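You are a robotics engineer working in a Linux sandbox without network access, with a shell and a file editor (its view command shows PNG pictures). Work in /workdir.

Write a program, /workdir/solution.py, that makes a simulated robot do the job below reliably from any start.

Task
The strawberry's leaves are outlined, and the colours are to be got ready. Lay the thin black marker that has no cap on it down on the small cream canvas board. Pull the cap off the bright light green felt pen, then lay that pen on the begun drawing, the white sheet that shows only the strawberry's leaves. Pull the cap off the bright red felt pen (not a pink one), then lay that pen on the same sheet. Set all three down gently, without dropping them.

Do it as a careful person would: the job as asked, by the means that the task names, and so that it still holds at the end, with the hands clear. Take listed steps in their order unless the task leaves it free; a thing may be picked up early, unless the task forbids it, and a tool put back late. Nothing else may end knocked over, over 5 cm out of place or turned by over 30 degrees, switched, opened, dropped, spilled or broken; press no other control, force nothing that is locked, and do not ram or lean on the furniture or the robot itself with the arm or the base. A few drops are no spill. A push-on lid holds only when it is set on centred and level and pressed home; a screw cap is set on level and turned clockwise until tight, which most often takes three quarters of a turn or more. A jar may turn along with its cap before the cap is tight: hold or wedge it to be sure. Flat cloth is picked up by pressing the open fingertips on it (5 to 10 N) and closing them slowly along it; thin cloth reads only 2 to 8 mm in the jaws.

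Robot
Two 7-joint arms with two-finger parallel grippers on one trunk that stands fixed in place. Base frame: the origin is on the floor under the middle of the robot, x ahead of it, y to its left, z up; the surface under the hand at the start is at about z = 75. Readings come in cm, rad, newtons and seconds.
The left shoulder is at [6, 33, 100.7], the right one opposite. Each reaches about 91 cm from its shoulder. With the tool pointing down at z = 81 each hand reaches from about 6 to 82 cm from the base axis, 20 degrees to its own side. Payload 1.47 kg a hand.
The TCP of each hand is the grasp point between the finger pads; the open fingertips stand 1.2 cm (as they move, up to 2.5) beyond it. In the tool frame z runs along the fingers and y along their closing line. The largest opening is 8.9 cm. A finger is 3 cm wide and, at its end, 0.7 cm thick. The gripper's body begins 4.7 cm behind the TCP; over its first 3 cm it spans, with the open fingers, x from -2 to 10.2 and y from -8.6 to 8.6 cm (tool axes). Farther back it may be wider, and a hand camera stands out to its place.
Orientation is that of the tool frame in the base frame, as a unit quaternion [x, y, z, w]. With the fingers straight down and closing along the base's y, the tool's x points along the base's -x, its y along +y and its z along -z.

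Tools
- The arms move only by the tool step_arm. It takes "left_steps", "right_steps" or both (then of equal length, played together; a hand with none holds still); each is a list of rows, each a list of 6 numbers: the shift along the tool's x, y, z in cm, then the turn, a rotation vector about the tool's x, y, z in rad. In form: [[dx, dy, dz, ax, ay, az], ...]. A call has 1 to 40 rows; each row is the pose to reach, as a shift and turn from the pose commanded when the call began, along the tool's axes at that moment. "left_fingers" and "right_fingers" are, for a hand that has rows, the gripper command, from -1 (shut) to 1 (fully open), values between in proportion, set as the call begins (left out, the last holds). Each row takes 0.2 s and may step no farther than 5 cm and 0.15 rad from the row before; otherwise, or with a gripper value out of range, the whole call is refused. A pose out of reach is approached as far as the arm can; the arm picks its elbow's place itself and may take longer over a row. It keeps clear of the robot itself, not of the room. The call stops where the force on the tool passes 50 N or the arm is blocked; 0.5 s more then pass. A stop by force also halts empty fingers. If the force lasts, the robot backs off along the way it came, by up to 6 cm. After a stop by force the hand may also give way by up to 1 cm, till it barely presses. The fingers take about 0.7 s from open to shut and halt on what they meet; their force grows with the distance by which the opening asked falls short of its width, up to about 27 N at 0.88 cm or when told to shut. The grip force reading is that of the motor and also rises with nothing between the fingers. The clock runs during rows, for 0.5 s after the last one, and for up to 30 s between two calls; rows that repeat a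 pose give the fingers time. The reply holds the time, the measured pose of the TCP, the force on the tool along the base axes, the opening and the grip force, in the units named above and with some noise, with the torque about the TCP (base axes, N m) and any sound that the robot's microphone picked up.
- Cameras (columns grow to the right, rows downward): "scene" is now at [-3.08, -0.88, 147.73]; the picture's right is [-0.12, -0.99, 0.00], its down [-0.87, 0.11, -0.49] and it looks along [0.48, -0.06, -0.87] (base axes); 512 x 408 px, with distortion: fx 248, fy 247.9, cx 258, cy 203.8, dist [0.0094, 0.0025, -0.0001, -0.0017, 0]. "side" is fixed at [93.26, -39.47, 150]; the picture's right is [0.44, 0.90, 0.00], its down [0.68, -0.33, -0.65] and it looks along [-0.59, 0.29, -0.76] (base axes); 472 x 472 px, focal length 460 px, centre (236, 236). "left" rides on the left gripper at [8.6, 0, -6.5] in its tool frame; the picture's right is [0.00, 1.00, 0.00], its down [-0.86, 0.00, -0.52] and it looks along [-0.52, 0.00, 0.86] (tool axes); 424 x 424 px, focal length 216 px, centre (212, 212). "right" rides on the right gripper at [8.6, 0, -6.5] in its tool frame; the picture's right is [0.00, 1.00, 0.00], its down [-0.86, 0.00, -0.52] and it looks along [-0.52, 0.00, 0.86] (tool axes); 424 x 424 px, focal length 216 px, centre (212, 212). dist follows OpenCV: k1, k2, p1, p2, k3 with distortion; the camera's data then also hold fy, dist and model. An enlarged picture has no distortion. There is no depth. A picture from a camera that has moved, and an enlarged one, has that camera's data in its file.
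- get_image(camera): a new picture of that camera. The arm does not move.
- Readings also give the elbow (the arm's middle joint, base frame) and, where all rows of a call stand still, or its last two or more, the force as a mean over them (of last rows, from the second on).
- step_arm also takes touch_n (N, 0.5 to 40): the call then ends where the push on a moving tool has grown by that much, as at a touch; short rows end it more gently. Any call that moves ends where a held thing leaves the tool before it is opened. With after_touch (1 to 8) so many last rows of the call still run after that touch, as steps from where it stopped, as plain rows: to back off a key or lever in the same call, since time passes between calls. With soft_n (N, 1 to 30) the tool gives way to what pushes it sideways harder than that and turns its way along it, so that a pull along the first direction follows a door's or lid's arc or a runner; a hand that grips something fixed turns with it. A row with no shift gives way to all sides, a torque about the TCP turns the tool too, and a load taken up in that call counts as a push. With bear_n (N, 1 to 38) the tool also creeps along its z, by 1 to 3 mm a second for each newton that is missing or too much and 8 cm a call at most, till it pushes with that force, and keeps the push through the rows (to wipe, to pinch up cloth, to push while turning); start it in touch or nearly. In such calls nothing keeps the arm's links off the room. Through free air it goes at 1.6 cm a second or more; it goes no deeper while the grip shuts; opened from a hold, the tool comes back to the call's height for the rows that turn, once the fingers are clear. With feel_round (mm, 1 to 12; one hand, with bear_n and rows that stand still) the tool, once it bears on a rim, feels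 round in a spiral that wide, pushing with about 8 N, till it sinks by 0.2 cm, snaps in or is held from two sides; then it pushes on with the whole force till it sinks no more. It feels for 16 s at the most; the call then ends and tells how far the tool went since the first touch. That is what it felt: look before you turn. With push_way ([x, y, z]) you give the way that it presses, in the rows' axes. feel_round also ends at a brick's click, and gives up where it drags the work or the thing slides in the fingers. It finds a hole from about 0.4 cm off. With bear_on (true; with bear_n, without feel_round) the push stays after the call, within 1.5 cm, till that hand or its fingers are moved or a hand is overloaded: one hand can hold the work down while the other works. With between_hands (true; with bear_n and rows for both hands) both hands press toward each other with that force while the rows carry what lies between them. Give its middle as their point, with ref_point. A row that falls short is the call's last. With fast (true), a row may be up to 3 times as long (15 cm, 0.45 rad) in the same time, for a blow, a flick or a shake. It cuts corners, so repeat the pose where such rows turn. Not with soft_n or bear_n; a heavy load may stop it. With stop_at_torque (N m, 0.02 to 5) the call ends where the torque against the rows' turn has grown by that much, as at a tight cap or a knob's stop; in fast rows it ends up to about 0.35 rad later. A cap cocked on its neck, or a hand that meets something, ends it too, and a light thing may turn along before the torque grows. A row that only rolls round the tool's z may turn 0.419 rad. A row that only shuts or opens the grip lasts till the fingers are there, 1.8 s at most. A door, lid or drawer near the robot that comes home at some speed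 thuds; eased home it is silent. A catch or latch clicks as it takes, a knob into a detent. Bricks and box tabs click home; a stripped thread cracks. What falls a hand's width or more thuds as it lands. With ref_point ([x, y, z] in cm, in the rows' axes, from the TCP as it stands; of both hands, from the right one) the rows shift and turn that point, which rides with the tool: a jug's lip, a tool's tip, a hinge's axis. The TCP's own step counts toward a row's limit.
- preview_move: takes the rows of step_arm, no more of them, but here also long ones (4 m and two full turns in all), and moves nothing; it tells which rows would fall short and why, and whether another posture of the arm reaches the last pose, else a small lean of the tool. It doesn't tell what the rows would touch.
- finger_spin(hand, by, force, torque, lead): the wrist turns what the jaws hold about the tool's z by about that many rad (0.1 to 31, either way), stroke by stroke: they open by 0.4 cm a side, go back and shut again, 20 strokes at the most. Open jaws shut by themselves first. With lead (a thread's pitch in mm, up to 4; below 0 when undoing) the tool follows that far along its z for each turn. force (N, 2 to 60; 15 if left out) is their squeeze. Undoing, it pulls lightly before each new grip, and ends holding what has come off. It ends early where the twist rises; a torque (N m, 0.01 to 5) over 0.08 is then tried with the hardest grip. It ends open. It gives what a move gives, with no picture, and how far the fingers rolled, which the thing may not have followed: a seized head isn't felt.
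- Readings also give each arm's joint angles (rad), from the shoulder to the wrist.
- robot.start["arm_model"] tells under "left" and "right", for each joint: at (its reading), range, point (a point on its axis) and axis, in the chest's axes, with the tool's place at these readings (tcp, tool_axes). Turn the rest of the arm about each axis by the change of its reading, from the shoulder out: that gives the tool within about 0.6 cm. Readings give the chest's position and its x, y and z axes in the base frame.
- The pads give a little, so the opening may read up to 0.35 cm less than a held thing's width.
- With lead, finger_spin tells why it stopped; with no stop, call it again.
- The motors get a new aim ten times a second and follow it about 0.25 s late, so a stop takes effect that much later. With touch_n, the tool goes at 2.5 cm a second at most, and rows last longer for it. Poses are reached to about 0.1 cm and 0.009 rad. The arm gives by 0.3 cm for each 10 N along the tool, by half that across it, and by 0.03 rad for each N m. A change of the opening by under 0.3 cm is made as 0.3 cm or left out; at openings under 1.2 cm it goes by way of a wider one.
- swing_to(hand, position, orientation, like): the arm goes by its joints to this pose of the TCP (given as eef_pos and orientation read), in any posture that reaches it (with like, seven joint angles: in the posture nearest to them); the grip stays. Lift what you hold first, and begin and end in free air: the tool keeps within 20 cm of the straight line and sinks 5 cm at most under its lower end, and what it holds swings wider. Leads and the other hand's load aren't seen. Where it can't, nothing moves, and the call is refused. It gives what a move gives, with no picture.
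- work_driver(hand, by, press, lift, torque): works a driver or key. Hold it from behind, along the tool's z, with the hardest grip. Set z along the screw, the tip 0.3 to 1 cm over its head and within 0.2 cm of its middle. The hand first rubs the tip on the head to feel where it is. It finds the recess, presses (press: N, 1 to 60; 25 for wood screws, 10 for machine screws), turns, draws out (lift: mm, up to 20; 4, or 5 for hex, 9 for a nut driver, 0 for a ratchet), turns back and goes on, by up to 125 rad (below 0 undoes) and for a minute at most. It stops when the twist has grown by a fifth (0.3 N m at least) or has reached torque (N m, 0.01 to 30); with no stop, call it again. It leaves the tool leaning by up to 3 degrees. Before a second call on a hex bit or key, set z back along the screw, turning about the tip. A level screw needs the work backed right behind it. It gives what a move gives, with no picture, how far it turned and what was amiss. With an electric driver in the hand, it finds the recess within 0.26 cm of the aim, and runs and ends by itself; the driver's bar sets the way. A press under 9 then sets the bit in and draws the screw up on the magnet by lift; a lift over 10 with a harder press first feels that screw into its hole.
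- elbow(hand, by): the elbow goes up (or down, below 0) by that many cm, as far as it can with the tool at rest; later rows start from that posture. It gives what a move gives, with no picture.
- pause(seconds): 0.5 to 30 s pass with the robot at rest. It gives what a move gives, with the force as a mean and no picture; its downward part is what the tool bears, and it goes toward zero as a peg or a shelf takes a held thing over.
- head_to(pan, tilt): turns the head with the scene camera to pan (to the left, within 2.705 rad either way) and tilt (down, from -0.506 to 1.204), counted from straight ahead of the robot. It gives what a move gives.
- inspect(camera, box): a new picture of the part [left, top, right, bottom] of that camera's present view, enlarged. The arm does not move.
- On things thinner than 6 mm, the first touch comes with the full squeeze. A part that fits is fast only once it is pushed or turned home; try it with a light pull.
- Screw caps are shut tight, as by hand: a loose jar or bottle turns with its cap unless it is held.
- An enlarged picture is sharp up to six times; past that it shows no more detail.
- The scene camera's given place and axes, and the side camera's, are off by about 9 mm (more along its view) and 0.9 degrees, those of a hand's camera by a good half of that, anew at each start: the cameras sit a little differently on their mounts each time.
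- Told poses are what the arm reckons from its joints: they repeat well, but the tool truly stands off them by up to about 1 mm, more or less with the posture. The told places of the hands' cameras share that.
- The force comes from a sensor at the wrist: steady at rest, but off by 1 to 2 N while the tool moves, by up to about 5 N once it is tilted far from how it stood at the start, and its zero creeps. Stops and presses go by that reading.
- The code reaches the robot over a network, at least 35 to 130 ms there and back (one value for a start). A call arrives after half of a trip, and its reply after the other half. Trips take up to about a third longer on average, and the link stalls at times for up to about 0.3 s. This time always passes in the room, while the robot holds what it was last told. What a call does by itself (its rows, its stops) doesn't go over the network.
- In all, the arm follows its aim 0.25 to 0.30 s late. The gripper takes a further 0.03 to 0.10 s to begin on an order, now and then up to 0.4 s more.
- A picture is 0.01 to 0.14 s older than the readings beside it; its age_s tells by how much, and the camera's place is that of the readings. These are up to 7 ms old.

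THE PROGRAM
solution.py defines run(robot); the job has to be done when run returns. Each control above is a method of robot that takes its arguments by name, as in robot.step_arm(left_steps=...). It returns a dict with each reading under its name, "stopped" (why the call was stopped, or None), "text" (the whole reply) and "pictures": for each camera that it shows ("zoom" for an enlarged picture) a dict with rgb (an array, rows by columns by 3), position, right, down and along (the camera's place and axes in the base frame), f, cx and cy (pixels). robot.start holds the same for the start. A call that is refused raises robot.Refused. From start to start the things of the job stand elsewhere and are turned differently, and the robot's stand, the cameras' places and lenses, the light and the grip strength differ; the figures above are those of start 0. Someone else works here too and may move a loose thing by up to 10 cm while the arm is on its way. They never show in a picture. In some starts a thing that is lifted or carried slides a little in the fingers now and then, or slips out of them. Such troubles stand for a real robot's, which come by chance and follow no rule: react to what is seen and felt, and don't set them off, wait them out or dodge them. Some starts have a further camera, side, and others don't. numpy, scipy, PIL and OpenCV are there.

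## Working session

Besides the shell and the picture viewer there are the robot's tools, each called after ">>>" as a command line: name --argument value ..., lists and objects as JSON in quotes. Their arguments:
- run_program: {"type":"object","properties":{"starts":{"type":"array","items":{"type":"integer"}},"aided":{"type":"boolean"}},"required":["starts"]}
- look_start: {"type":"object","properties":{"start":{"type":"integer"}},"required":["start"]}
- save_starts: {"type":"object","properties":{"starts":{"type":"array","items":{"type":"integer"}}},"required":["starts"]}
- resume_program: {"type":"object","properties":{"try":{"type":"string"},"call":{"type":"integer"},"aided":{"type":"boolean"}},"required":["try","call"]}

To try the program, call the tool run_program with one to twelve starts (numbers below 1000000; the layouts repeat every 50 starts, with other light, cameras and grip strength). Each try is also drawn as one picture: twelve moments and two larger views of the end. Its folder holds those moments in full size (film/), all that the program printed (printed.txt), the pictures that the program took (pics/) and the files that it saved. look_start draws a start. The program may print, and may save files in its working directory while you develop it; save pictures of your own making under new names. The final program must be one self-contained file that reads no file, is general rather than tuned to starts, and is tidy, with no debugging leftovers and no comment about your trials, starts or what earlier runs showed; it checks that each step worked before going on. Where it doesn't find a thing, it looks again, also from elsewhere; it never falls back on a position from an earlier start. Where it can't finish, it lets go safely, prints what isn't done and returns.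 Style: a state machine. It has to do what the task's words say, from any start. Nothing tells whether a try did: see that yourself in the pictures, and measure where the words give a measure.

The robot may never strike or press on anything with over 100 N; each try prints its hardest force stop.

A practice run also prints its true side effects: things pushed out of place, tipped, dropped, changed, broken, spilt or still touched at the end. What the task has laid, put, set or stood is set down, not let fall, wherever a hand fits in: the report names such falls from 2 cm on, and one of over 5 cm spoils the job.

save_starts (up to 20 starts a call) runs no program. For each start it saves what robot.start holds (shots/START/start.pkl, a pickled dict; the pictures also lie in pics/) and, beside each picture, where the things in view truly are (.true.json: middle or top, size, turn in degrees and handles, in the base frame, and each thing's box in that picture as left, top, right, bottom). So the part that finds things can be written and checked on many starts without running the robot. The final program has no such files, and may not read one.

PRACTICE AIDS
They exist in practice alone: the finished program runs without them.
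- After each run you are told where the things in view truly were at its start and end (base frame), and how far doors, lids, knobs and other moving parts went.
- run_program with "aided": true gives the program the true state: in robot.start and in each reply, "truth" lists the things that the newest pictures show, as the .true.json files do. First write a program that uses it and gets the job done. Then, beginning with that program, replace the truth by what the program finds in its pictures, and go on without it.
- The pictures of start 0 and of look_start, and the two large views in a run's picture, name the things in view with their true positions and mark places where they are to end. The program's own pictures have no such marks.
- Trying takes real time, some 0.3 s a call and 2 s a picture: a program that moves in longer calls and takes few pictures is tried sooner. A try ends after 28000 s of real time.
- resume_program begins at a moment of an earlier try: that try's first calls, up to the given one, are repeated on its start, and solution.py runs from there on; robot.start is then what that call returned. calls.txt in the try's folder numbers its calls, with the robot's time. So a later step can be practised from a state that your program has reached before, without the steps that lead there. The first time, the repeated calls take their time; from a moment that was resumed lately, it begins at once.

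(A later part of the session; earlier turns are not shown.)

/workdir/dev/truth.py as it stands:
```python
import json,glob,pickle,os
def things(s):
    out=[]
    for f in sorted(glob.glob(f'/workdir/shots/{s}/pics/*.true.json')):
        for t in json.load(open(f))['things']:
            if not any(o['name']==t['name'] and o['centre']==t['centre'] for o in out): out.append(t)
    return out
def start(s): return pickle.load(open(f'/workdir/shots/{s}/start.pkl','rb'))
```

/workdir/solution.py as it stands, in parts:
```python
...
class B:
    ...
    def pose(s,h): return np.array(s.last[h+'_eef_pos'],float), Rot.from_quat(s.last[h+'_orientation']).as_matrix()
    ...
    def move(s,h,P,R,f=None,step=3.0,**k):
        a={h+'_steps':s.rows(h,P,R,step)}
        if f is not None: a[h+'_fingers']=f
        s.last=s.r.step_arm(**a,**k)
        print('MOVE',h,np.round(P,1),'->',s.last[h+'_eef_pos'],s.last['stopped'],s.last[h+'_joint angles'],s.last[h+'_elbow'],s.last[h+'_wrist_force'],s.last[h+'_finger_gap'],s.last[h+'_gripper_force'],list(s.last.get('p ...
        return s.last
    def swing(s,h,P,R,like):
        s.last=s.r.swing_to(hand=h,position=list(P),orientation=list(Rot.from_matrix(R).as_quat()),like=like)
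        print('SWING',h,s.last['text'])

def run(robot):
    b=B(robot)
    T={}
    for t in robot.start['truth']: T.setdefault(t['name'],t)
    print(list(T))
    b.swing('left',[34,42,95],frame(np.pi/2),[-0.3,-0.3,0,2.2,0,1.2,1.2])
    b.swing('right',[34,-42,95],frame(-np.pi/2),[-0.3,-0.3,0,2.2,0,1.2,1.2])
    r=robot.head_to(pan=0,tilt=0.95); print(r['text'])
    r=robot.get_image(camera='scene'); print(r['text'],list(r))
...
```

View /workdir/runs/003_start2/film.png

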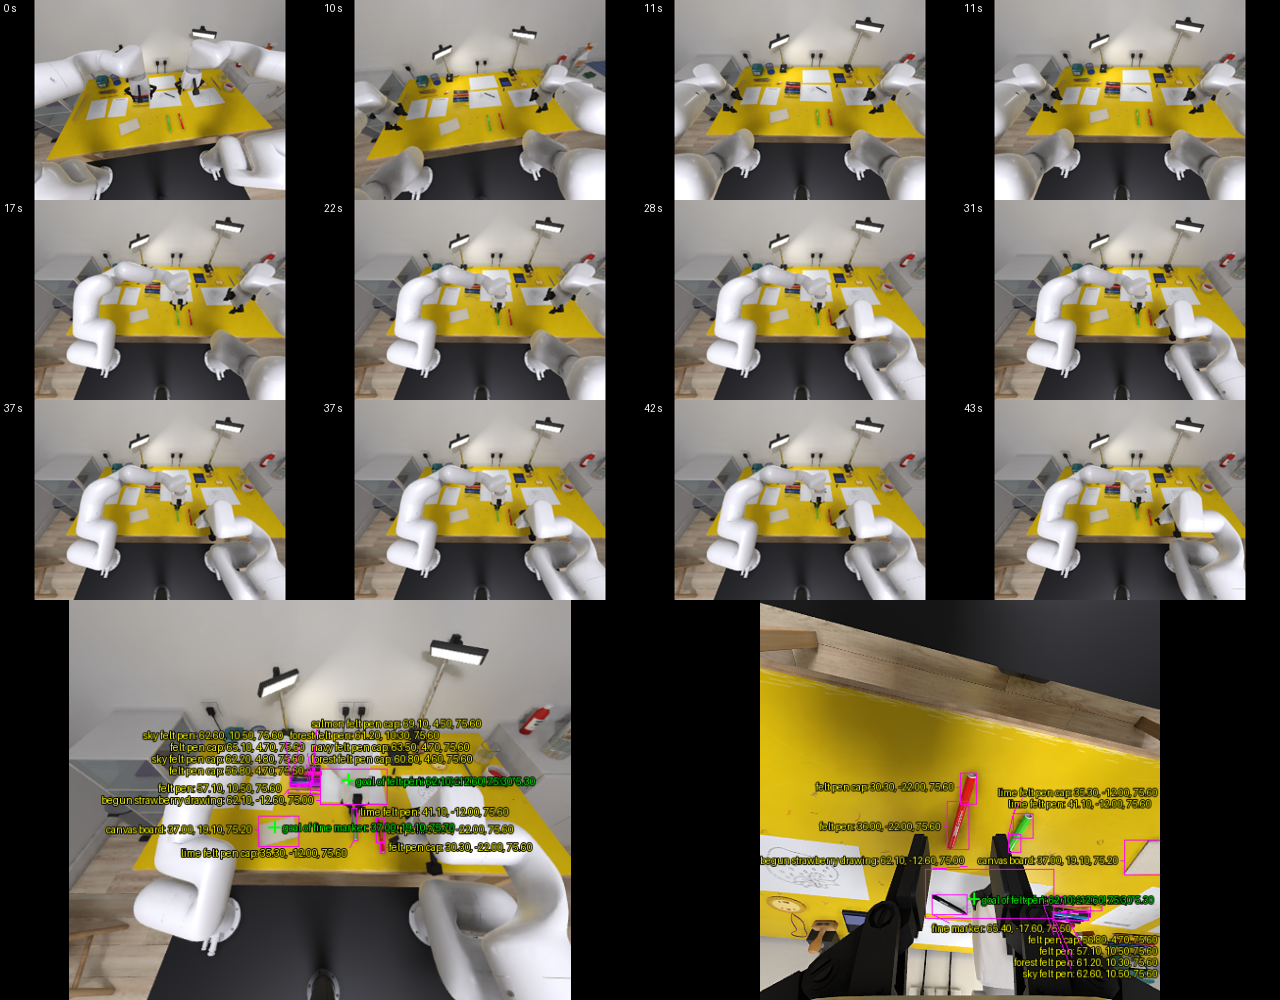

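```bash
cd /workdir; cat > dev/mont.py <<'E'
import sys
from PIL import Image
def mont(files,out,cols=4,scale=1):
    ims=[Image.open(f).convert('RGB') if isinstance(f,str) else Image.fromarray(f) for f in files]
    ims=[i.resize((int(i.width*scale),int(i.height*scale))) for i in ims]
    w=max(i.width for i in ims);h=max(i.height for i in ims)
    cols=min(cols,len(ims));rows=(len(ims)+cols-1)//cols
    im=Image.new('RGB',(w*cols,h*rows))
    for k,i in enumerate(ims): im.paste(i,((k%cols)*w,(k//cols)*h))
    im.save(out)
if __name__=='__main__': mont(sys.argv[2:],'/workdir/dev/m.png',int(sys.argv[1]))
E
cd runs/003_start2/pics; python3 ../../../dev/mont.py 3 005_scene.png 006_zoom.png 008_left.png 011_left.png 016_left.png 026_side.png
cat > /workdir/dev/kin.py <<'E'
import numpy as np, pickle
from scipy.spatial.transform import Rotation as Rot
from scipy.optimize import least_squares
M=pickle.load(open('/workdir/shots/0/start.pkl','rb'))['arm_model']
CH=np.array([0,0,100.7])
def frame(yaw, lean=0.0):
    x=np.array([np.cos(yaw),np.sin(yaw),0]); z=np.array([0,0,-1.0]); y=np.cross(z,x)
    return np.column_stack([x*np.cos(lean)+z*np.sin(lean), y, z*np.cos(lean)-x*np.sin(lean)])
def fk(h,q):
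    m=M[h]; R=np.eye(3); t=np.zeros(3); pts=[]
    for i in range(7):
        p=np.array(m['point'][i]); a=np.array(m['axis'][i]); pts.append(R@p+t+CH)
        Ri=Rot.from_rotvec(a/np.linalg.norm(a)*(q[i]-m['at'][i])).as_matrix()
        t=t+R@(p-Ri@p); R=R@Ri
    return R@np.array(m['tcp'])+t+CH, R@np.array(m['tool_axes']).T, np.array(pts)
def ik(h,P,R,q0,j3):
    def f(q):
        p,r,_=fk(h,q); return np.r_[p-P,30*Rot.from_matrix(r@R.T).as_rotvec(),30*(q[2]-j3)]
    return least_squares(f,q0).x
if __name__=='__main__':
    np.set_printoptions(precision=2,suppress=True,linewidth=150)
    for j3,q0 in ((1.4,[-1,.5,1.4,2,-.6,1.3,0]),(1.7,[-1.4,.5,1.7,2,-.6,1.3,0]),(1.2,[-1,.5,1.2,2,-.6,1.3,0]),(1.55,[-1.4,.8,1.55,2,-.6,1.3,0])):
      for P in ([44,-30,90],[41,-22,78],[65,-17,78]):
        q=ik('right',np.array(P),frame(0,.2),q0,j3); print(P,q,fk('right',q)[2][3:].ravel())
    for j3,q0 in ((0,[.5,0,0,2,0,1.3,-2]),(0.5,[.5,0,0.5,2,0,1.3,-2])):
      for P in ([34,10,90],[30,-22,78]):
        q=ik('left',np.array(P),frame(np.pi,.2),q0,j3); print(P,q,fk('left',q)[2][3:].ravel())
E
python3 /workdir/dev/kin.py
```

```text
[44, -30, 90] [-1.42 -0.42  1.4   2.26  0.42  1.21 -0.28] [  9.49 -21.28 127.84  41.75 -27.87 115.64  41.75 -27.87 115.64  46.98 -30.   104.68]
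[41, -22, 78] [-1.11  0.83  1.4   2.38 -0.89  1.07  0.94] [ 20.41 -50.62 119.88  41.5  -28.13 103.08  41.5  -28.13 103.08  43.98 -22.    92.68]
[65, -17, 78] [-0.43  1.4   1.4   1.22 -1.21  1.62  0.76] [ 34.51 -40.43 104.92  64.5  -22.23 103.29  64.5  -22.23 103.29  67.98 -17.    92.68]
[44, -30, 90] [-1.5   0.54  1.7   2.24 -0.51  1.25  0.51] [ 12.16 -47.13 126.17  42.74 -33.66 115.39  42.74 -33.66 115.39  47.27 -29.98 104.54]
[41, -22, 78] [-1.47 -0.91  1.7   2.36  1.04  1.22 -0.48] [  8.77  -8.97 118.04  39.29 -18.49 103.53  39.29 -18.49 103.53  43.98 -22.    92.68]
[65, -17, 78] [-0.43  1.61  1.7   1.21 -1.51  1.82  0.79] [ 34.78 -40.59 100.24  64.68 -22.42 103.25  64.68 -22.42 103.25  67.98 -17.    92.68]
[44, -30, 90] [-1.16 -0.16  1.2   2.27  0.17  1.13 -0.07] [  9.38 -28.52 129.93  41.47 -29.49 115.7   41.47 -29.49 115.7   46.98 -30.   104.68]
[41, -22, 78] [-0.95  0.43  1.2   2.43 -0.48  0.82  0.64] [ 18.13 -41.44 126.54  39.93 -26.55 103.4   39.93 -26.55 103.4   43.98 -22.    92.68]
[65, -17, 78] [-0.4   1.26  1.2   1.23 -1.01  1.5   0.71] [ 34.16 -39.46 107.89  64.26 -21.96 103.33  64.26 -21.96 103.33  67.98 -17.    92.68]
[44, -30, 90] [-1.51 -0.15  1.55  2.22  0.17  1.15 -0.06] [ 10.97 -28.46 129.7   43.   -29.41 115.33  43.   -29.41 115.33  48.23 -29.91 104.18]
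[41, -22, 78] [-1.16  1.31  1.55  2.34 -1.21  1.46  1.13] [ 22.19 -56.87 108.07  42.73 -28.88 102.83  42.73 -28.88 102.83  43.98 -22.    92.68]
[65, -17, 78] [-0.44  1.5   1.55  1.21 -1.36  1.72  0.78] [ 34.69 -40.71 102.57  64.62 -22.36 103.26  64.62 -22.36 103.26  67.98 -17.    92.68]
[34, 10, 90] [ 0.75 -0.37  0.    2.66 -0.21  0.72 -2.25] [  1.76  36.94 129.9   24.43  15.92 113.24  24.43  15.92 113.24  31.02  10.   104.68]
[30, -22, 78] [ 1.21  0.63  0.    1.75 -0.29  0.71 -1.72] [ 13.61  12.91 121.32  23.98 -14.49 101.96  23.98 -14.49 101.96  27.02 -22.    92.68]
[34, 10, 90] [ 0.26 -0.42  0.5   2.66  0.1   0.71 -2.48] [ -2.22  32.55 129.31  23.22  14.66 113.    23.22  14.66 113.    31.02  10.   104.68]
[30, -22, 78] [ 0.79  0.7   0.5   1.72 -0.7   0.84 -1.47] [ 20.    15.28 120.11  25.8  -14.44 102.33  25.8  -14.44 102.33  27.02 -22.    92.68]
```

View /workdir/dev/m.png

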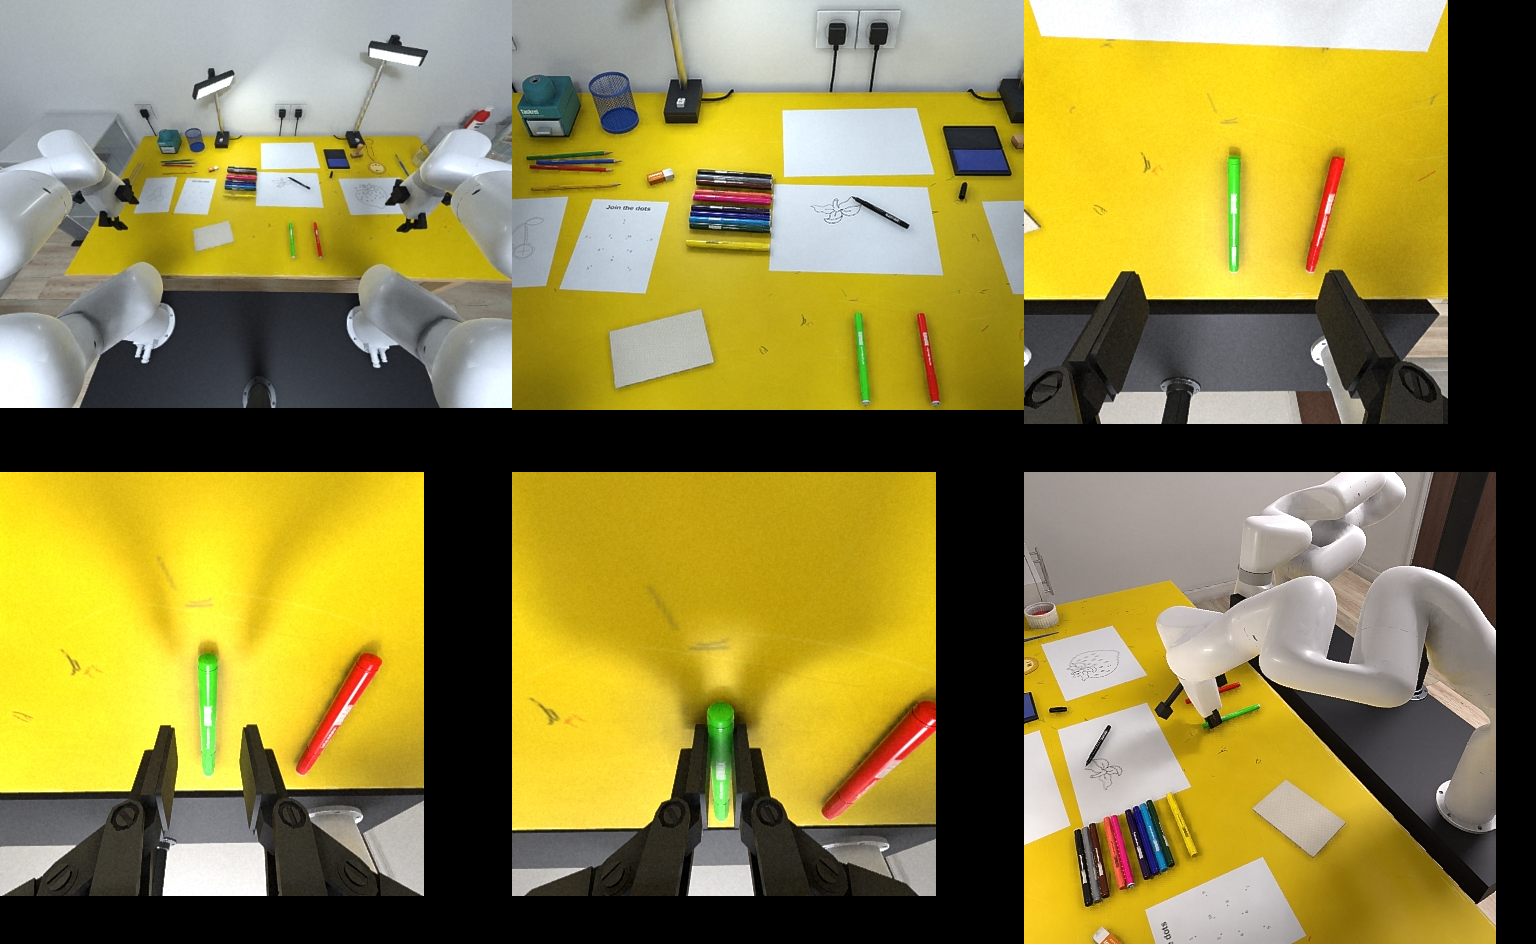

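```bash
cd /workdir; python3 - <<'E'
s=open('solution.py').read()
s=s[:s.index('def run(')].replace("print('SWING',h,s.last['text'])","print('SWING',h,s.last[h+'_joint angles'],s.last[h+'_elbow'],s.last['stopped'])")
s+='''
def path(b,h,poses):
    p0,R0=b.pose(h)
    return [list(np.r_[R0.T@(np.array(P)-p0),Rot.from_matrix(R0.T@R).as_rotvec()]) for P,R in poses]
def run(robot):
    b=B(robot)
    T={}
    for t in robot.start['truth']: T.setdefault(t['name'],t)
    b.swing('left',[34,42,95],frame(np.pi/2),[-0.3,-0.3,0,2.2,0,1.2,1.2])
    b.swing('right',[44,-30,90],frame(0,.2),[-1.5,0.9,1.6,2.2,-0.9,1.3,0.8])
    b.swing('left',[34,10,90],frame(np.pi,.2),[0.75,-0.37,0,2.66,-0.21,0.72,-2.25])
    for lb,lc in ((12,12),(12,0),(12,6),(20,6)):
      for cx,cy,th in [(36,-22,0),(41,-22,0),(36,-12,0),(41,-12,0),(36,-2,0),(41,-2,0),(36,-32,0),(31,-22,0),(31,-12,0),(46,-22,0),(46,8,0),(36,8,0),(36,-12,30),(36,-22,30),(36,-22,-30),(36,-12,60),(36,-22,-60)]:
        th=np.radians(th); u=np.array([np.cos(th),np.sin(th),0]); c=np.array([cx,cy,77.9])
        Rb,Rc=frame(th,np.radians(lb)),frame(th+np.pi,np.radians(lc))
        up=np.array([0,0,6.])
        pv=robot.preview_move(right_steps=path(b,'right',[(c+4.5*u+up,Rb),(c+4.5*u,Rb),(c+4.5*u,Rb),(c+4.5*u,Rb),(c+9.5*u,Rb)]),
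           left_steps=path(b,'left',[b.pose('left'),b.pose('left'),(c-6.2*u+up,Rc),(c-6.2*u,Rc),(c-6.2*u,Rc)]))
        print(lb,lc,cx,cy,round(np.degrees(th)),pv['text'].replace('\\n',' | '))
    g=np.array([36,-22,75.6])
    lean=np.radians(12)
    b.move('right',[g[0]+4.5,g[1],82],frame(0,lean),f=-0.2)
    r=b.move('right',[g[0]+4.5,g[1],76.5],frame(0,lean),touch_n=3,step=0.5)
    p,R=b.pose('right')
    p=np.array([g[0]+4.5,g[1],p[2]+0.15])
    b.move('right',p,frame(0,lean))
    r=b.move('right',p,R,f=-1)
    robot.get_image(camera='right')
    r=b.move('left',[g[0]-6.2,g[1],84],frame(np.pi,lean),f=-0.2); print(r['text'])
    robot.get_image(camera='left')
    r=b.move('left',[g[0]-6.2,g[1],p[2]],frame(np.pi,lean),touch_n=3,step=0.5)
    p2,R2=b.pose('left')
    r=b.move('left',p2,R2,f=-1)
    robot.get_image(camera='left');robot.get_image(camera='side');robot.get_image(camera='scene')
    for i in range(10):
        r=b.move('right',p+[0.5*(i+1),0,0],R); print(r['left_wrist_force'],r['left_finger_gap'],[l for l in r['text'].split('\\n') if 'sound' in l or 'heard' in l])
    robot.get_image(camera='right');robot.get_image(camera='left')
    r=b.move('left',p2+[0,0,3],R2)
    r=b.move('left',p2+[5,20,3],frame(-np.pi/2,lean))
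    r=b.move('left',p2+[5,20,0],frame(-np.pi/2,lean))
    p2,R2=b.pose('left')
    r=b.move('left',p2,R2,f=-0.2)
    r=b.move('left',p2+[0,0,6],R2)
    robot.get_image(camera='left')
'''
open('solution.py','w').write(s)
E
```

```text
(no output)
```

>>> run_program --starts '[2]' --aided true

```text
start 2: the program ran to its end; ended at 56 s after 101 calls; force stops 0; side effects: felt red is still touched; picture: runs/004_start2/film.png
truly, at the start (base frame, cm): fine marker middle [65.4, -17.6, 75.5], turned 142.0 degrees; canvas board middle [37.0, 19.1, 75.2], turned 107.0 degrees; lime felt pen middle [36.0, -12.0, 75.6], turned -90.0 degrees; begun strawberry drawing middle [62.1, -12.6, 75.0], its own corners [[52.0, 2.5, 75.0], [51.2, -27.2, 75.0], [72.2, -27.7, 75.0], [73.0, 2.0, 75.0]], 100% lying open; felt pen middle [36.0, -22.0, 75.6], turned -90.0 degrees; felt pen cap middle [30.3, -22.0, 75.6], turned -90.0 degrees; lime felt pen cap middle [30.3, -12.0, 75.6], turned -90.0 degrees; felt pen cap middle [56.8, 4.7, 75.6], turned -3.0 degrees; felt pen middle [57.1, 10.5, 75.6], turned -3.0 degrees; forest felt pen cap middle [60.8, 4.6, 75.6], turned -4.0 degrees; sky felt pen cap middle [62.2, 4.8, 75.6], turned -4.0 degrees; forest felt pen middle [61.2, 10.3, 75.6], turned -4.0 degrees; navy felt pen cap middle [63.5, 4.7, 75.6], turned 86.0 degrees; sky felt pen middle [62.6, 10.5, 75.6], turned -4.0 degrees; navy felt pen middle [64.0, 10.5, 75.6], turned 86.0 degrees; felt pen cap middle [65.1, 4.7, 75.6], turned -4.0 degrees
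truly, at the end (base frame, cm): fine marker middle [65.4, -17.6, 75.5], turned 142.0 degrees; canvas board middle [37.0, 19.1, 75.2], turned 107.0 degrees; lime felt pen middle [36.0, -12.0, 75.6], turned -90.0 degrees; begun strawberry drawing middle [62.1, -12.6, 75.0], its own corners [[52.0, 2.5, 75.0], [51.2, -27.2, 75.0], [72.2, -27.7, 75.0], [73.0, 2.0, 75.0]], 100% lying open; felt pen middle [41.1, -22.0, 75.7], turned -90.0 degrees; felt pen cap middle [34.8, -1.4, 75.6], turned 0.0 degrees; lime felt pen cap middle [30.3, -12.0, 75.6], turned -90.0 degrees; felt pen cap middle [56.8, 4.7, 75.6], turned -3.0 degrees; felt pen middle [57.1, 10.5, 75.6], turned -3.0 degrees; forest felt pen cap middle [60.8, 4.6, 75.6], turned -4.0 degrees; fine marker cap middle [70.8, -34.2, 75.7], turned 70.0 degrees; sky felt pen cap middle [62.2, 4.8, 75.6], turned -4.0 degrees; navy felt pen cap middle [63.5, 4.7, 75.6], turned 86.0 degrees; forest felt pen middle [61.2, 10.3, 75.6], turned -4.0 degrees; felt pen cap middle [65.1, 4.7, 75.6], turned -4.0 degrees; sky felt pen middle [62.6, 10.5, 75.6], turned -4.0 degrees
] -> [41.24, -21.89, 77.83] None [-1.089, 0.853, 1.386, 2.351, -0.894, 1.1, 0.934] [21.09, -50.71, 119.2] [-7.8, 3.2, 2.5] 1.29 28.0 []
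[7.8, -2.9, -0.8] 1.29 []
MOVE right [ 42.  -22.   77.9] -> [42.46, -22.1, 77.91] None [-1.072, 0.848, 1.374, 2.327, -0.908, 1.094, 0.93] [21.4, -50.39, 119.31] [0.7, 1.2, 1.5] 1.29 27.5 []
[-0.5, -1.5, -0.5] 1.29 ['heard: pop']
MOVE right [ 42.5 -22.   77.9] -> [42.39, -22.1, 77.81] None [-1.07, 0.859, 1.367, 2.318, -0.895, 1.101, 0.92] [21.5, -50.61, 119.0] [0.1, 0.4, 0.6] 1.29 28.1 []
[0.1, -0.4, -0.5] 1.29 []
MOVE right [ 43.  -22.   77.9] -> [43.03, -21.96, 77.9] None [-1.042, 0.859, 1.354, 2.29, -0.89, 1.114, 0.918] [21.99, -50.2, 119.0] [0.3, 0.1, -0.1] 1.29 27.7 []
[0.3, 0.0, -0.4] 1.29 []
MOVE right [ 43.5 -22.   77.9] -> [43.56, -22.03, 77.84] None [-1.033, 0.859, 1.346, 2.279, -0.897, 1.11, 0.915] [22.1, -50.1, 118.99] [-0.2, 0.3, 0.0] 1.29 27.7 []
[0.2, 0.1, -0.7] 1.29 []
MOVE right [ 44.  -22.   77.9] -> [43.98, -22.04, 77.88] None [-1.026, 0.867, 1.339, 2.262, -0.89, 1.114, 0.901] [22.28, -50.09, 118.71] [-0.3, -0.2, -0.4] 1.29 28.1 []
[0.4, -0.1, -0.4] 1.29 []
MOVE right [ 44.5 -22.   77.9] -> [44.47, -21.93, 77.81] None [-1.0, 0.867, 1.325, 2.238, -0.888, 1.124, 0.901] [22.8, -49.82, 118.68] [-0.2, -0.3, 0.2] 1.29 28.1 []
[0.4, -0.1, -0.3] 1.29 []
MOVE right [ 45.  -22.   77.9] -> [45.01, -21.98, 77.81] None [-0.997, 0.876, 1.318, 2.224, -0.887, 1.124, 0.888] [22.93, -49.81, 118.52] [0.1, 0.2, 0.1] 1.29 27.7 []
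[0.4, 0.0, -0.4] 1.29 []
MOVE right [ 45.5 -22.   77.9] -> [45.52, -22.01, 77.91] None [-0.981, 0.871, 1.311, 2.208, -0.89, 1.127, 0.892] [23.12, -49.51, 118.6] [-0.5, 0.4, -0.1] 1.29 27.6 []
[0.5, 0.1, -0.6] 1.29 []
MOVE left [ 29.8 -22.   80.9] -> [29.85, -21.95, 80.9] None [1.021, 0.585, 0.23, 1.74, -0.461, 0.803, -1.614] [15.69, 14.9, 122.28] [0.0, -0.3, -0.3] 1.29 27.9 []
MOVE left [34.8 -2.  80.9] -> [34.67, -1.97, 80.85] None [0.934, 0.295, 0.0, 2.133, -0.159, 0.887, -0.522] [14.09, 22.1, 127.19] [-0.4, 0.1, 0.0] 1.29 27.6 []
MOVE left [34.8 -2.  77.9] -> [34.79, -1.99, 77.86] None [0.93, 0.361, 0.0, 2.14, -0.171, 0.813, -0.51] [15.11, 20.7, 126.21] [-0.8, -0.2, 0.5] 1.29 27.5 []
MOVE left [34.8 -2.  77.9] -> [34.76, -1.95, 77.83] None [0.93, 0.361, 0.002, 2.143, -0.175, 0.812, -0.517] [15.09, 20.79, 126.3] [-0.7, -0.1, 0.3] 3.53 0.1 []
MOVE left [34.8 -2.  83.9] -> [34.81, -2.01, 83.88] None [0.92, 0.241, 0.016, 2.108, -0.155, 0.965, -0.534] [13.22, 23.3, 127.9] [-0.6, 0.4, -0.2] 3.53 0.0 []
```

```bash
cd /workdir/runs/004_start2; grep -v -E "chest|head pan|torque|^left_|^right_" printed.txt | cut -c1-260 | head -88; cd pics; ls | grep png | tr '\n' ' '; python3 ../../../dev/mont.py 4 $(ls *.png | grep -v ^000)
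```

```text
SWING left [-0.677, -0.641, 0.325, 2.627, 0.213, 1.14, 1.066] [-3.49, 23.22, 127.19] None
SWING right [-1.44, 0.848, 1.747, 2.22, -0.749, 1.421, 0.703] [13.91, -53.49, 120.79] None
SWING left [0.719, -0.372, 0.03, 2.658, -0.188, 0.719, -2.26] [1.5, 36.71, 129.91] None
12 12 36 -22 0 every row is in reach
12 12 41 -22 0 every row is in reach
12 12 36 -12 0 every row is in reach
12 12 41 -12 0 every row is in reach
12 12 36 -2 0 every row is in reach
12 12 41 -2 0 every row is in reach
12 12 36 -32 0 every row is in reach
12 12 31 -22 0 every row is in reach
12 12 31 -12 0 every row is in reach
12 12 46 -22 0 every row is in reach
12 12 46 8 0 every row is in reach
12 12 36 8 0 every row is in reach
12 12 36 -12 30 every row is in reach
12 12 36 -22 30 every row is in reach
12 12 36 -22 -30 every row is in reach
12 12 36 -12 60 left hand would fall short: row 3, 4, 5 (row 3: the arm would meet the other arm; short by 16.3 cm and 0.611 rad; another posture of the arm reaches the last pose) | right hand would fall short: row 5 (row 5: the arm would meet the other arm; s
12 12 36 -22 -60 every row is in reach
12 0 36 -22 0 every row is in reach
12 0 41 -22 0 every row is in reach
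12 0 36 -12 0 every row is in reach
12 0 41 -12 0 every row is in reach
12 0 36 -2 0 every row is in reach
12 0 41 -2 0 every row is in reach
12 0 36 -32 0 every row is in reach
12 0 31 -22 0 every row is in reach
12 0 31 -12 0 every row is in reach
12 0 46 -22 0 every row is in reach
12 0 46 8 0 every row is in reach
12 0 36 8 0 every row is in reach
12 0 36 -12 30 every row is in reach
12 0 36 -22 30 every row is in reach
12 0 36 -22 -30 every row is in reach
12 0 36 -12 60 left hand would fall short: row 3, 4, 5 (row 3: the arm would meet the other arm; short by 17.7 cm and 0.663 rad; another posture of the arm reaches the last pose)
12 0 36 -22 -60 every row is in reach
12 6 36 -22 0 every row is in reach
12 6 41 -22 0 every row is in reach
12 6 36 -12 0 every row is in reach
12 6 41 -12 0 every row is in reach
12 6 36 -2 0 every row is in reach
12 6 41 -2 0 every row is in reach
12 6 36 -32 0 every row is in reach
12 6 31 -22 0 every row is in reach
12 6 31 -12 0 every row is in reach
12 6 46 -22 0 every row is in reach
12 6 46 8 0 every row is in reach
12 6 36 8 0 every row is in reach
12 6 36 -12 30 every row is in reach
12 6 36 -22 30 every row is in reach
12 6 36 -22 -30 every row is in reach
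12 6 36 -12 60 left hand would fall short: row 3, 4, 5 (row 3: the arm would meet the other arm; short by 16.8 cm and 0.628 rad; another posture of the arm reaches the last pose) | right hand would fall short: row 5 (row 5: the arm would meet the other arm; sh
12 6 36 -22 -60 every row is in reach
20 6 36 -22 0 every row is in reach
20 6 41 -22 0 every row is in reach
20 6 36 -12 0 every row is in reach
20 6 41 -12 0 every row is in reach
20 6 36 -2 0 every row is in reach
20 6 41 -2 0 every row is in reach
20 6 36 -32 0 every row is in reach
20 6 31 -22 0 every row is in reach
20 6 31 -12 0 every row is in reach
20 6 46 -22 0 every row is in reach
20 6 46 8 0 every row is in reach
20 6 36 8 0 every row is in reach
20 6 36 -12 30 every row is in reach
20 6 36 -22 30 every row is in reach
20 6 36 -22 -30 every row is in reach
20 6 36 -12 60 left hand would fall short: row 3, 4, 5 (row 3: the arm would meet the other arm; short by 17.2 cm and 0.646 rad; another posture of the arm reaches the last pose)
20 6 36 -22 -60 every row is in reach
MOVE right [ 40.5 -22.   82. ] -> [40.35, -22.06, 81.96] None [-1.21, 0.833, 1.557, 2.375, -0.824, 1.18, 0.922] [18.59, -51.51, 120.42] [-0.7, 0.0, 0.3] 3.57 0.0 []
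MOVE right [ 40.5 -22.   76.5] -> [40.55, -21.99, 77.7] stopped in row 11 (right hand): the force on the tool changed by as much as was asked; the commanded pose now lies on the row's line, as far along as the tool got [-1.112, 0.85, 1.4, 2.381, -0.908, 1.087,
MOVE right [ 40.5 -22.   77.9] -> [40.45, -21.98, 77.82] None [-1.126, 0.85, 1.407, 2.388, -0.904, 1.079, 0.953] [20.41, -51.19, 119.4] [0.0, 0.1, 0.1] 3.57 0.0 []
MOVE right [ 40.5 -22.   77.9] -> [40.55, -21.98, 77.92] None [-1.117, 0.846, 1.407, 2.381, -0.902, 1.089, 0.948] [20.49, -50.99, 119.51] [-0.3, 0.0, 0.1] 1.33 28.2 []
MOVE left [ 29.8 -22.   84. ] -> [29.81, -22.04, 83.94] None [0.99, 0.543, 0.274, 1.717, -0.442, 0.876, -1.641] [15.51, 15.91, 123.2] [0.8, -0.4, -0.2] 3.53 0.1 []
time_s: 33.2
left joints allow a turn about the tool's z of: [1.571, -5.411]
MOVE left [ 29.8 -22.   77.9] -> [29.78, -21.97, 77.87] None [1.009, 0.644, 0.239, 1.745, -0.513, 0.752, -1.571] [16.5, 14.0, 121.09] [0.0, -0.3, -0.4] 3.53 0.1 []
MOVE left [ 29.8 -22.   77.9] -> [29.78, -21.98, 77.87] None [1.009, 0.644, 0.239, 1.745, -0.513, 0.75, -1.571] [16.5, 14.0, 121.09] [0.1, -1.2, -0.5] 1.29 27.5 []
MOVE right [ 41.  -22.   77.9] -> [40.85, -21.94, 77.82] None [-1.105, 0.85, 1.396, 2.368, -0.899, 1.093, 0.942] [20.79, -50.89, 119.3] [-3.6, 2.5, 1.5] 1.29 28.0 []
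[3.8, -2.8, 0.0] 1.29 []
MOVE right [ 41.5 -22.   77.9] -> [41.24, -21.89, 77.83] None [-1.089, 0.853, 1.386, 2.351, -0.894, 1.1, 0.934] [21.09, -50.71, 119.2] [-7.8, 3.2, 2.5] 1.29 28.0 []
[7.8, -2.9, -0.8] 1.29 []
MOVE right [ 42.  -22.   77.9] -> [42.46, -22.1, 77.91] None [-1.072, 0.848, 1.374, 2.327, -0.908, 1.094, 0.93] [21.4, -50.39, 119.31] [0.7, 1.2, 1.5] 1.29 27.5 []
[-0.5, -1.5, -0.5] 1.29 ['heard: pop']
MOVE right [ 42.5 -22.   77.9] -> [42.39, -22.1, 77.81] None [-1.07, 0.859, 1.367, 2.318, -0.895, 1.101, 0.92] [21.5, -50.61, 119.0] [0.1, 0.4, 0.6] 1.29 28.1 []
[0.1, -0.4, -0.5] 1.29 []
000_left.png 000_right.png 000_scene.png 000_side.png 080_right.png 083_left.png 086_left.png 087_side.png 089_scene.png 101_right.png 102_left.png 109_left.png 
```

View /workdir/dev/m.png

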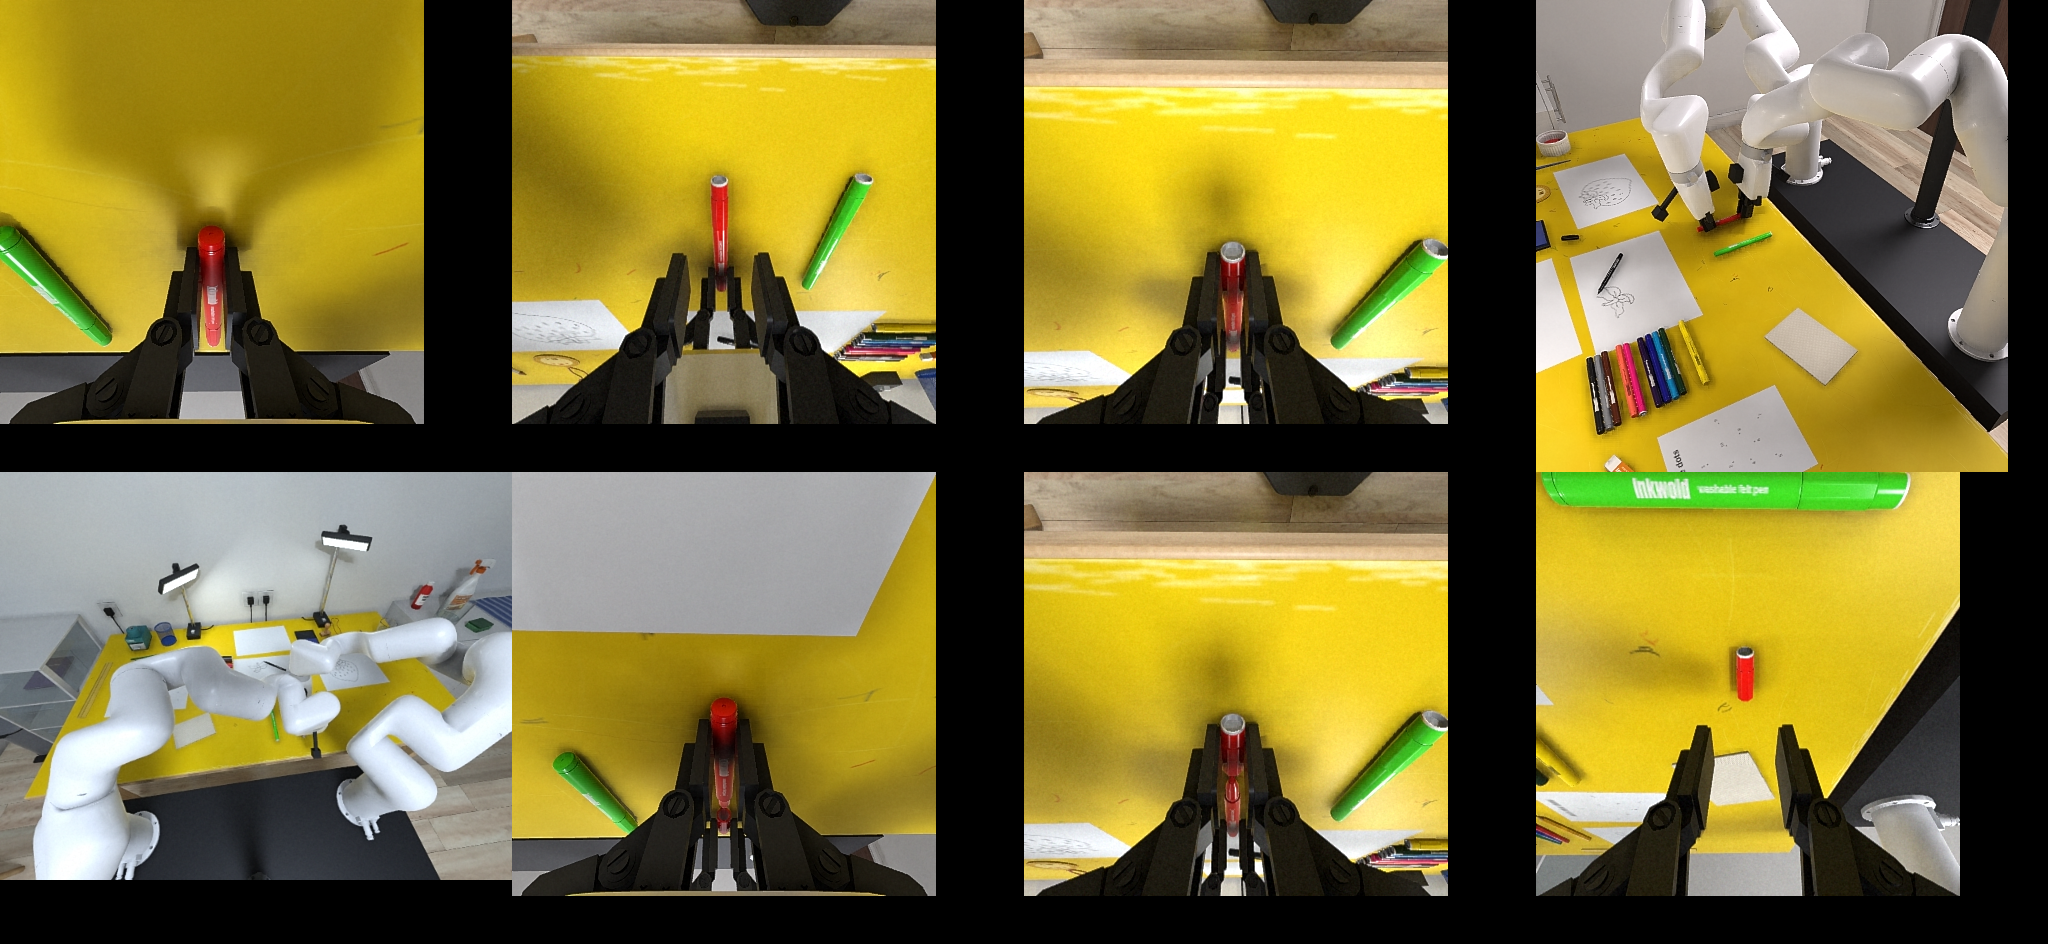

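```bash
cd /workdir/dev; cat > col.py <<'E'
from truth import *
import numpy as np, cv2
def proj(p,P):
    d=np.array(P)-p['position']; z=d@p['along']; x=d@p['right']/z; y=d@p['down']/z
    if 'dist' in p:
        k=p['dist']; r2=x*x+y*y; s=1+k[0]*r2+k[1]*r2*r2
        x,y=x*s+2*k[2]*x*y+k[3]*(r2+2*x*x), y*s+k[2]*(r2+2*y*y)+2*k[3]*x*y
    return p['cx']+p['f']*x, p['cy']+p.get('fy',p['f'])*y
for s in range(0,30):
    st=start(s)
    for c in ('left','right'):
        p=st['pictures'][c]; im=p['rgb'].astype(float)
        hsv=cv2.cvtColor(p['rgb'],cv2.COLOR_RGB2HSV)
        top=im[:240]; H=hsv[:240]
        def med(m): return np.median(top[m],0).astype(int).tolist() if m.sum()>25 else None
        tab=(H[...,0]>15)&(H[...,0]<35)&(H[...,1]>150)
        lime=(H[...,0]>40)&(H[...,0]<70)&(H[...,1]>120)&(H[...,2]>90)
        red=((H[...,0]>176)|(H[...,0]<6))&(H[...,1]>170)
        pale=(H[...,1]<90)&(H[...,2]>120)
        T={t['name']:t for t in things(s)}
        u,v=proj(p,T['canvas board']['centre']); cv=None
        if 8<u<416 and 8<v<240: cv=im[int(v)-5:int(v)+5,int(u)-5:int(u)+5].mean((0,1)).astype(int).tolist()
        print(s,c[0],'tab',med(tab),'lime',med(lime),'red',med(red),'pale',med(pale),'canvas',cv)
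E
python3 col.py
```

```text
0 l tab [187, 161, 16] lime [48, 151, 25] red None pale [185, 182, 175] canvas [185, 181, 172]
0 r tab [222, 187, 19] lime [60, 167, 32] red [165, 26, 16] pale [208, 188, 167] canvas None
1 l tab [234, 169, 16] lime [66, 168, 24] red None pale [239, 202, 179] canvas [230, 189, 161]
1 r tab [194, 164, 17] lime [50, 153, 25] red [192, 24, 13] pale [197, 199, 202] canvas None
2 l tab [207, 177, 20] lime [68, 188, 34] red [212, 28, 14] pale [205, 202, 190] canvas [199, 193, 178]
2 r tab [193, 165, 16] lime [62, 173, 31] red [202, 26, 14] pale [198, 202, 207] canvas None
3 l tab [197, 164, 16] lime [61, 171, 29] red [194, 25, 12] pale [193, 188, 182] canvas [192, 182, 166]
3 r tab [172, 146, 16] lime None red None pale [173, 174, 179] canvas None
4 l tab [200, 166, 16] lime [56, 170, 26] red None pale [203, 196, 183] canvas [203, 193, 175]
4 r tab [203, 168, 16] lime [54, 153, 24] red [200, 25, 12] pale [208, 205, 203] canvas None
5 l tab [220, 190, 20] lime [69, 199, 35] red [217, 29, 14] pale [223, 226, 231] canvas [205, 200, 188]
5 r tab [188, 161, 17] lime [50, 154, 24] red [180, 23, 12] pale [187, 191, 199] canvas None
6 l tab [186, 163, 18] lime [53, 163, 28] red [176, 23, 9] pale [188, 194, 196] canvas [183, 182, 175]
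6 r tab [194, 167, 19] lime None red None pale [193, 197, 206] canvas None
7 l tab [198, 162, 16] lime [56, 161, 25] red [170, 23, 6] pale [201, 196, 196] canvas None
7 r tab [211, 181, 20] lime [63, 178, 32] red [220, 30, 17] pale [209, 212, 217] canvas None
8 l tab [180, 154, 14] lime None red [172, 63, 55] pale [187, 191, 187] canvas None
8 r tab [213, 184, 18] lime [70, 195, 36] red [221, 33, 19] pale [196, 183, 164] canvas [205, 200, 186]
9 l tab [185, 157, 16] lime [58, 165, 28] red [187, 23, 12] pale [177, 171, 168] canvas [171, 164, 153]
9 r tab [183, 161, 17] lime [60, 169, 30] red [199, 30, 16] pale [188, 196, 203] canvas [164, 165, 154]
10 l tab [196, 167, 19] lime [54, 166, 28] red None pale [200, 198, 201] canvas [195, 189, 187]
10 r tab [203, 169, 17] lime [59, 165, 28] red [207, 27, 15] pale [207, 205, 208] canvas None
11 l tab [211, 173, 18] lime [61, 171, 29] red [206, 25, 12] pale [201, 187, 174] canvas [197, 182, 168]
11 r tab [204, 176, 18] lime [60, 166, 30] red [204, 28, 16] pale [191, 185, 173] canvas [192, 187, 173]
12 l tab [191, 163, 16] lime [56, 165, 29] red [195, 24, 12] pale [189, 187, 187] canvas [182, 176, 163]
12 r tab [192, 153, 14] lime [40, 104, 7] red [180, 20, 8] pale [190, 179, 180] canvas None
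13 l tab [195, 165, 17] lime [56, 167, 28] red [197, 25, 11] pale [199, 198, 193] canvas [198, 191, 179]
13 r tab [169, 143, 14] lime [40, 124, 20] red [159, 19, 10] pale [175, 178, 185] canvas None
14 l tab [209, 179, 19] lime None red None pale [212, 210, 198] canvas [211, 207, 191]
14 r tab [182, 156, 15] lime [57, 164, 28] red [188, 24, 13] pale [180, 183, 189] canvas None
15 l tab [216, 180, 20] lime [62, 181, 30] red [208, 26, 12] pale [217, 213, 213] canvas [224, 213, 198]
15 r tab [181, 153, 15] lime [44, 140, 20] red [170, 21, 10] pale [179, 182, 188] canvas None
16 l tab [190, 156, 14] lime [61, 166, 26] red [192, 24, 10] pale [181, 170, 155] canvas [179, 166, 149]
16 r tab [219, 178, 18] lime [68, 185, 32] red [228, 29, 16] pale [224, 217, 215] canvas None
17 l tab [216, 186, 21] lime [62, 189, 32] red None pale [221, 227, 234] canvas None
17 r tab [210, 156, 13] lime [63, 157, 24] red [224, 27, 12] pale [216, 191, 180] canvas None
18 l tab [209, 166, 17] lime [60, 164, 26] red [201, 24, 11] pale [208, 191, 176] canvas [202, 184, 166]
18 r tab [220, 185, 20] lime [60, 175, 29] red [223, 29, 16] pale [227, 226, 223] canvas None
19 l tab [207, 173, 18] lime None red [177, 53, 48] pale [212, 212, 215] canvas None
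19 r tab [189, 163, 18] lime None red None pale [187, 191, 200] canvas None
20 l tab [205, 166, 16] lime [58, 159, 26] red [159, 20, 10] pale [207, 192, 175] canvas [206, 189, 169]
20 r tab [203, 172, 18] lime [56, 162, 31] red [160, 25, 17] pale [210, 213, 222] canvas None
21 l tab [213, 185, 21] lime [64, 187, 32] red [204, 29, 15] pale [211, 217, 216] canvas [185, 181, 168]
21 r tab [228, 191, 21] lime [66, 184, 34] red [226, 31, 17] pale [226, 225, 233] canvas None
22 l tab [204, 174, 20] lime None red [188, 63, 59] pale [216, 218, 225] canvas None
22 r tab [196, 167, 16] lime None red [185, 24, 13] pale [199, 202, 203] canvas None
23 l tab [185, 159, 16] lime [56, 162, 28] red [191, 24, 12] pale [182, 179, 172] canvas [180, 176, 167]
23 r tab [228, 184, 18] lime None red [204, 24, 12] pale [237, 225, 221] canvas None
24 l tab [180, 153, 16] lime None red [157, 48, 45] pale [188, 191, 192] canvas None
24 r tab [192, 162, 16] lime None red [176, 22, 9] pale [191, 193, 192] canvas None
25 l tab [183, 148, 13] lime [58, 154, 24] red [185, 24, 12] pale [179, 172, 168] canvas [177, 163, 146]
25 r tab [198, 162, 17] lime None red [198, 26, 13] pale [202, 198, 204] canvas None
26 l tab [218, 176, 17] lime [64, 180, 28] red None pale [205, 188, 171] canvas [201, 183, 166]
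26 r tab [207, 175, 17] lime [67, 182, 35] red [218, 34, 21] pale [173, 156, 137] canvas None
27 l tab [189, 156, 16] lime [54, 157, 26] red [149, 20, 2] pale [192, 186, 185] canvas [193, 181, 172]
27 r tab [182, 158, 17] lime [50, 152, 26] red [185, 24, 13] pale [188, 194, 201] canvas None
28 l tab [193, 163, 16] lime [60, 171, 29] red [192, 24, 11] pale [183, 176, 166] canvas [181, 174, 163]
28 r tab [192, 167, 17] lime [55, 164, 28] red [194, 25, 14] pale [193, 198, 205] canvas None
29 l tab [213, 178, 19] lime [64, 188, 31] red None pale [209, 203, 202] canvas [199, 189, 176]
29 r tab [225, 196, 22] lime [72, 197, 36] red [243, 37, 23] pale [229, 237, 243] canvas None
```

```bash
cd /workdir; python3 -c "
from PIL import Image
import sys; sys.path.insert(0,'dev')
from mont import mont
import numpy as np
L=[]
for f in ['runs/003_start2/pics/008_left.png','shots/1/pics/000_left.png','shots/3/pics/000_left.png','shots/8/pics/000_right.png']:
    L.append(np.array(Image.open(f).convert('RGB').crop((70,230,360,320)).resize((290*4,90*4),Image.BICUBIC)))
mont(L,'dev/m.png',1,0.8)"
```

```text
(no output)
```

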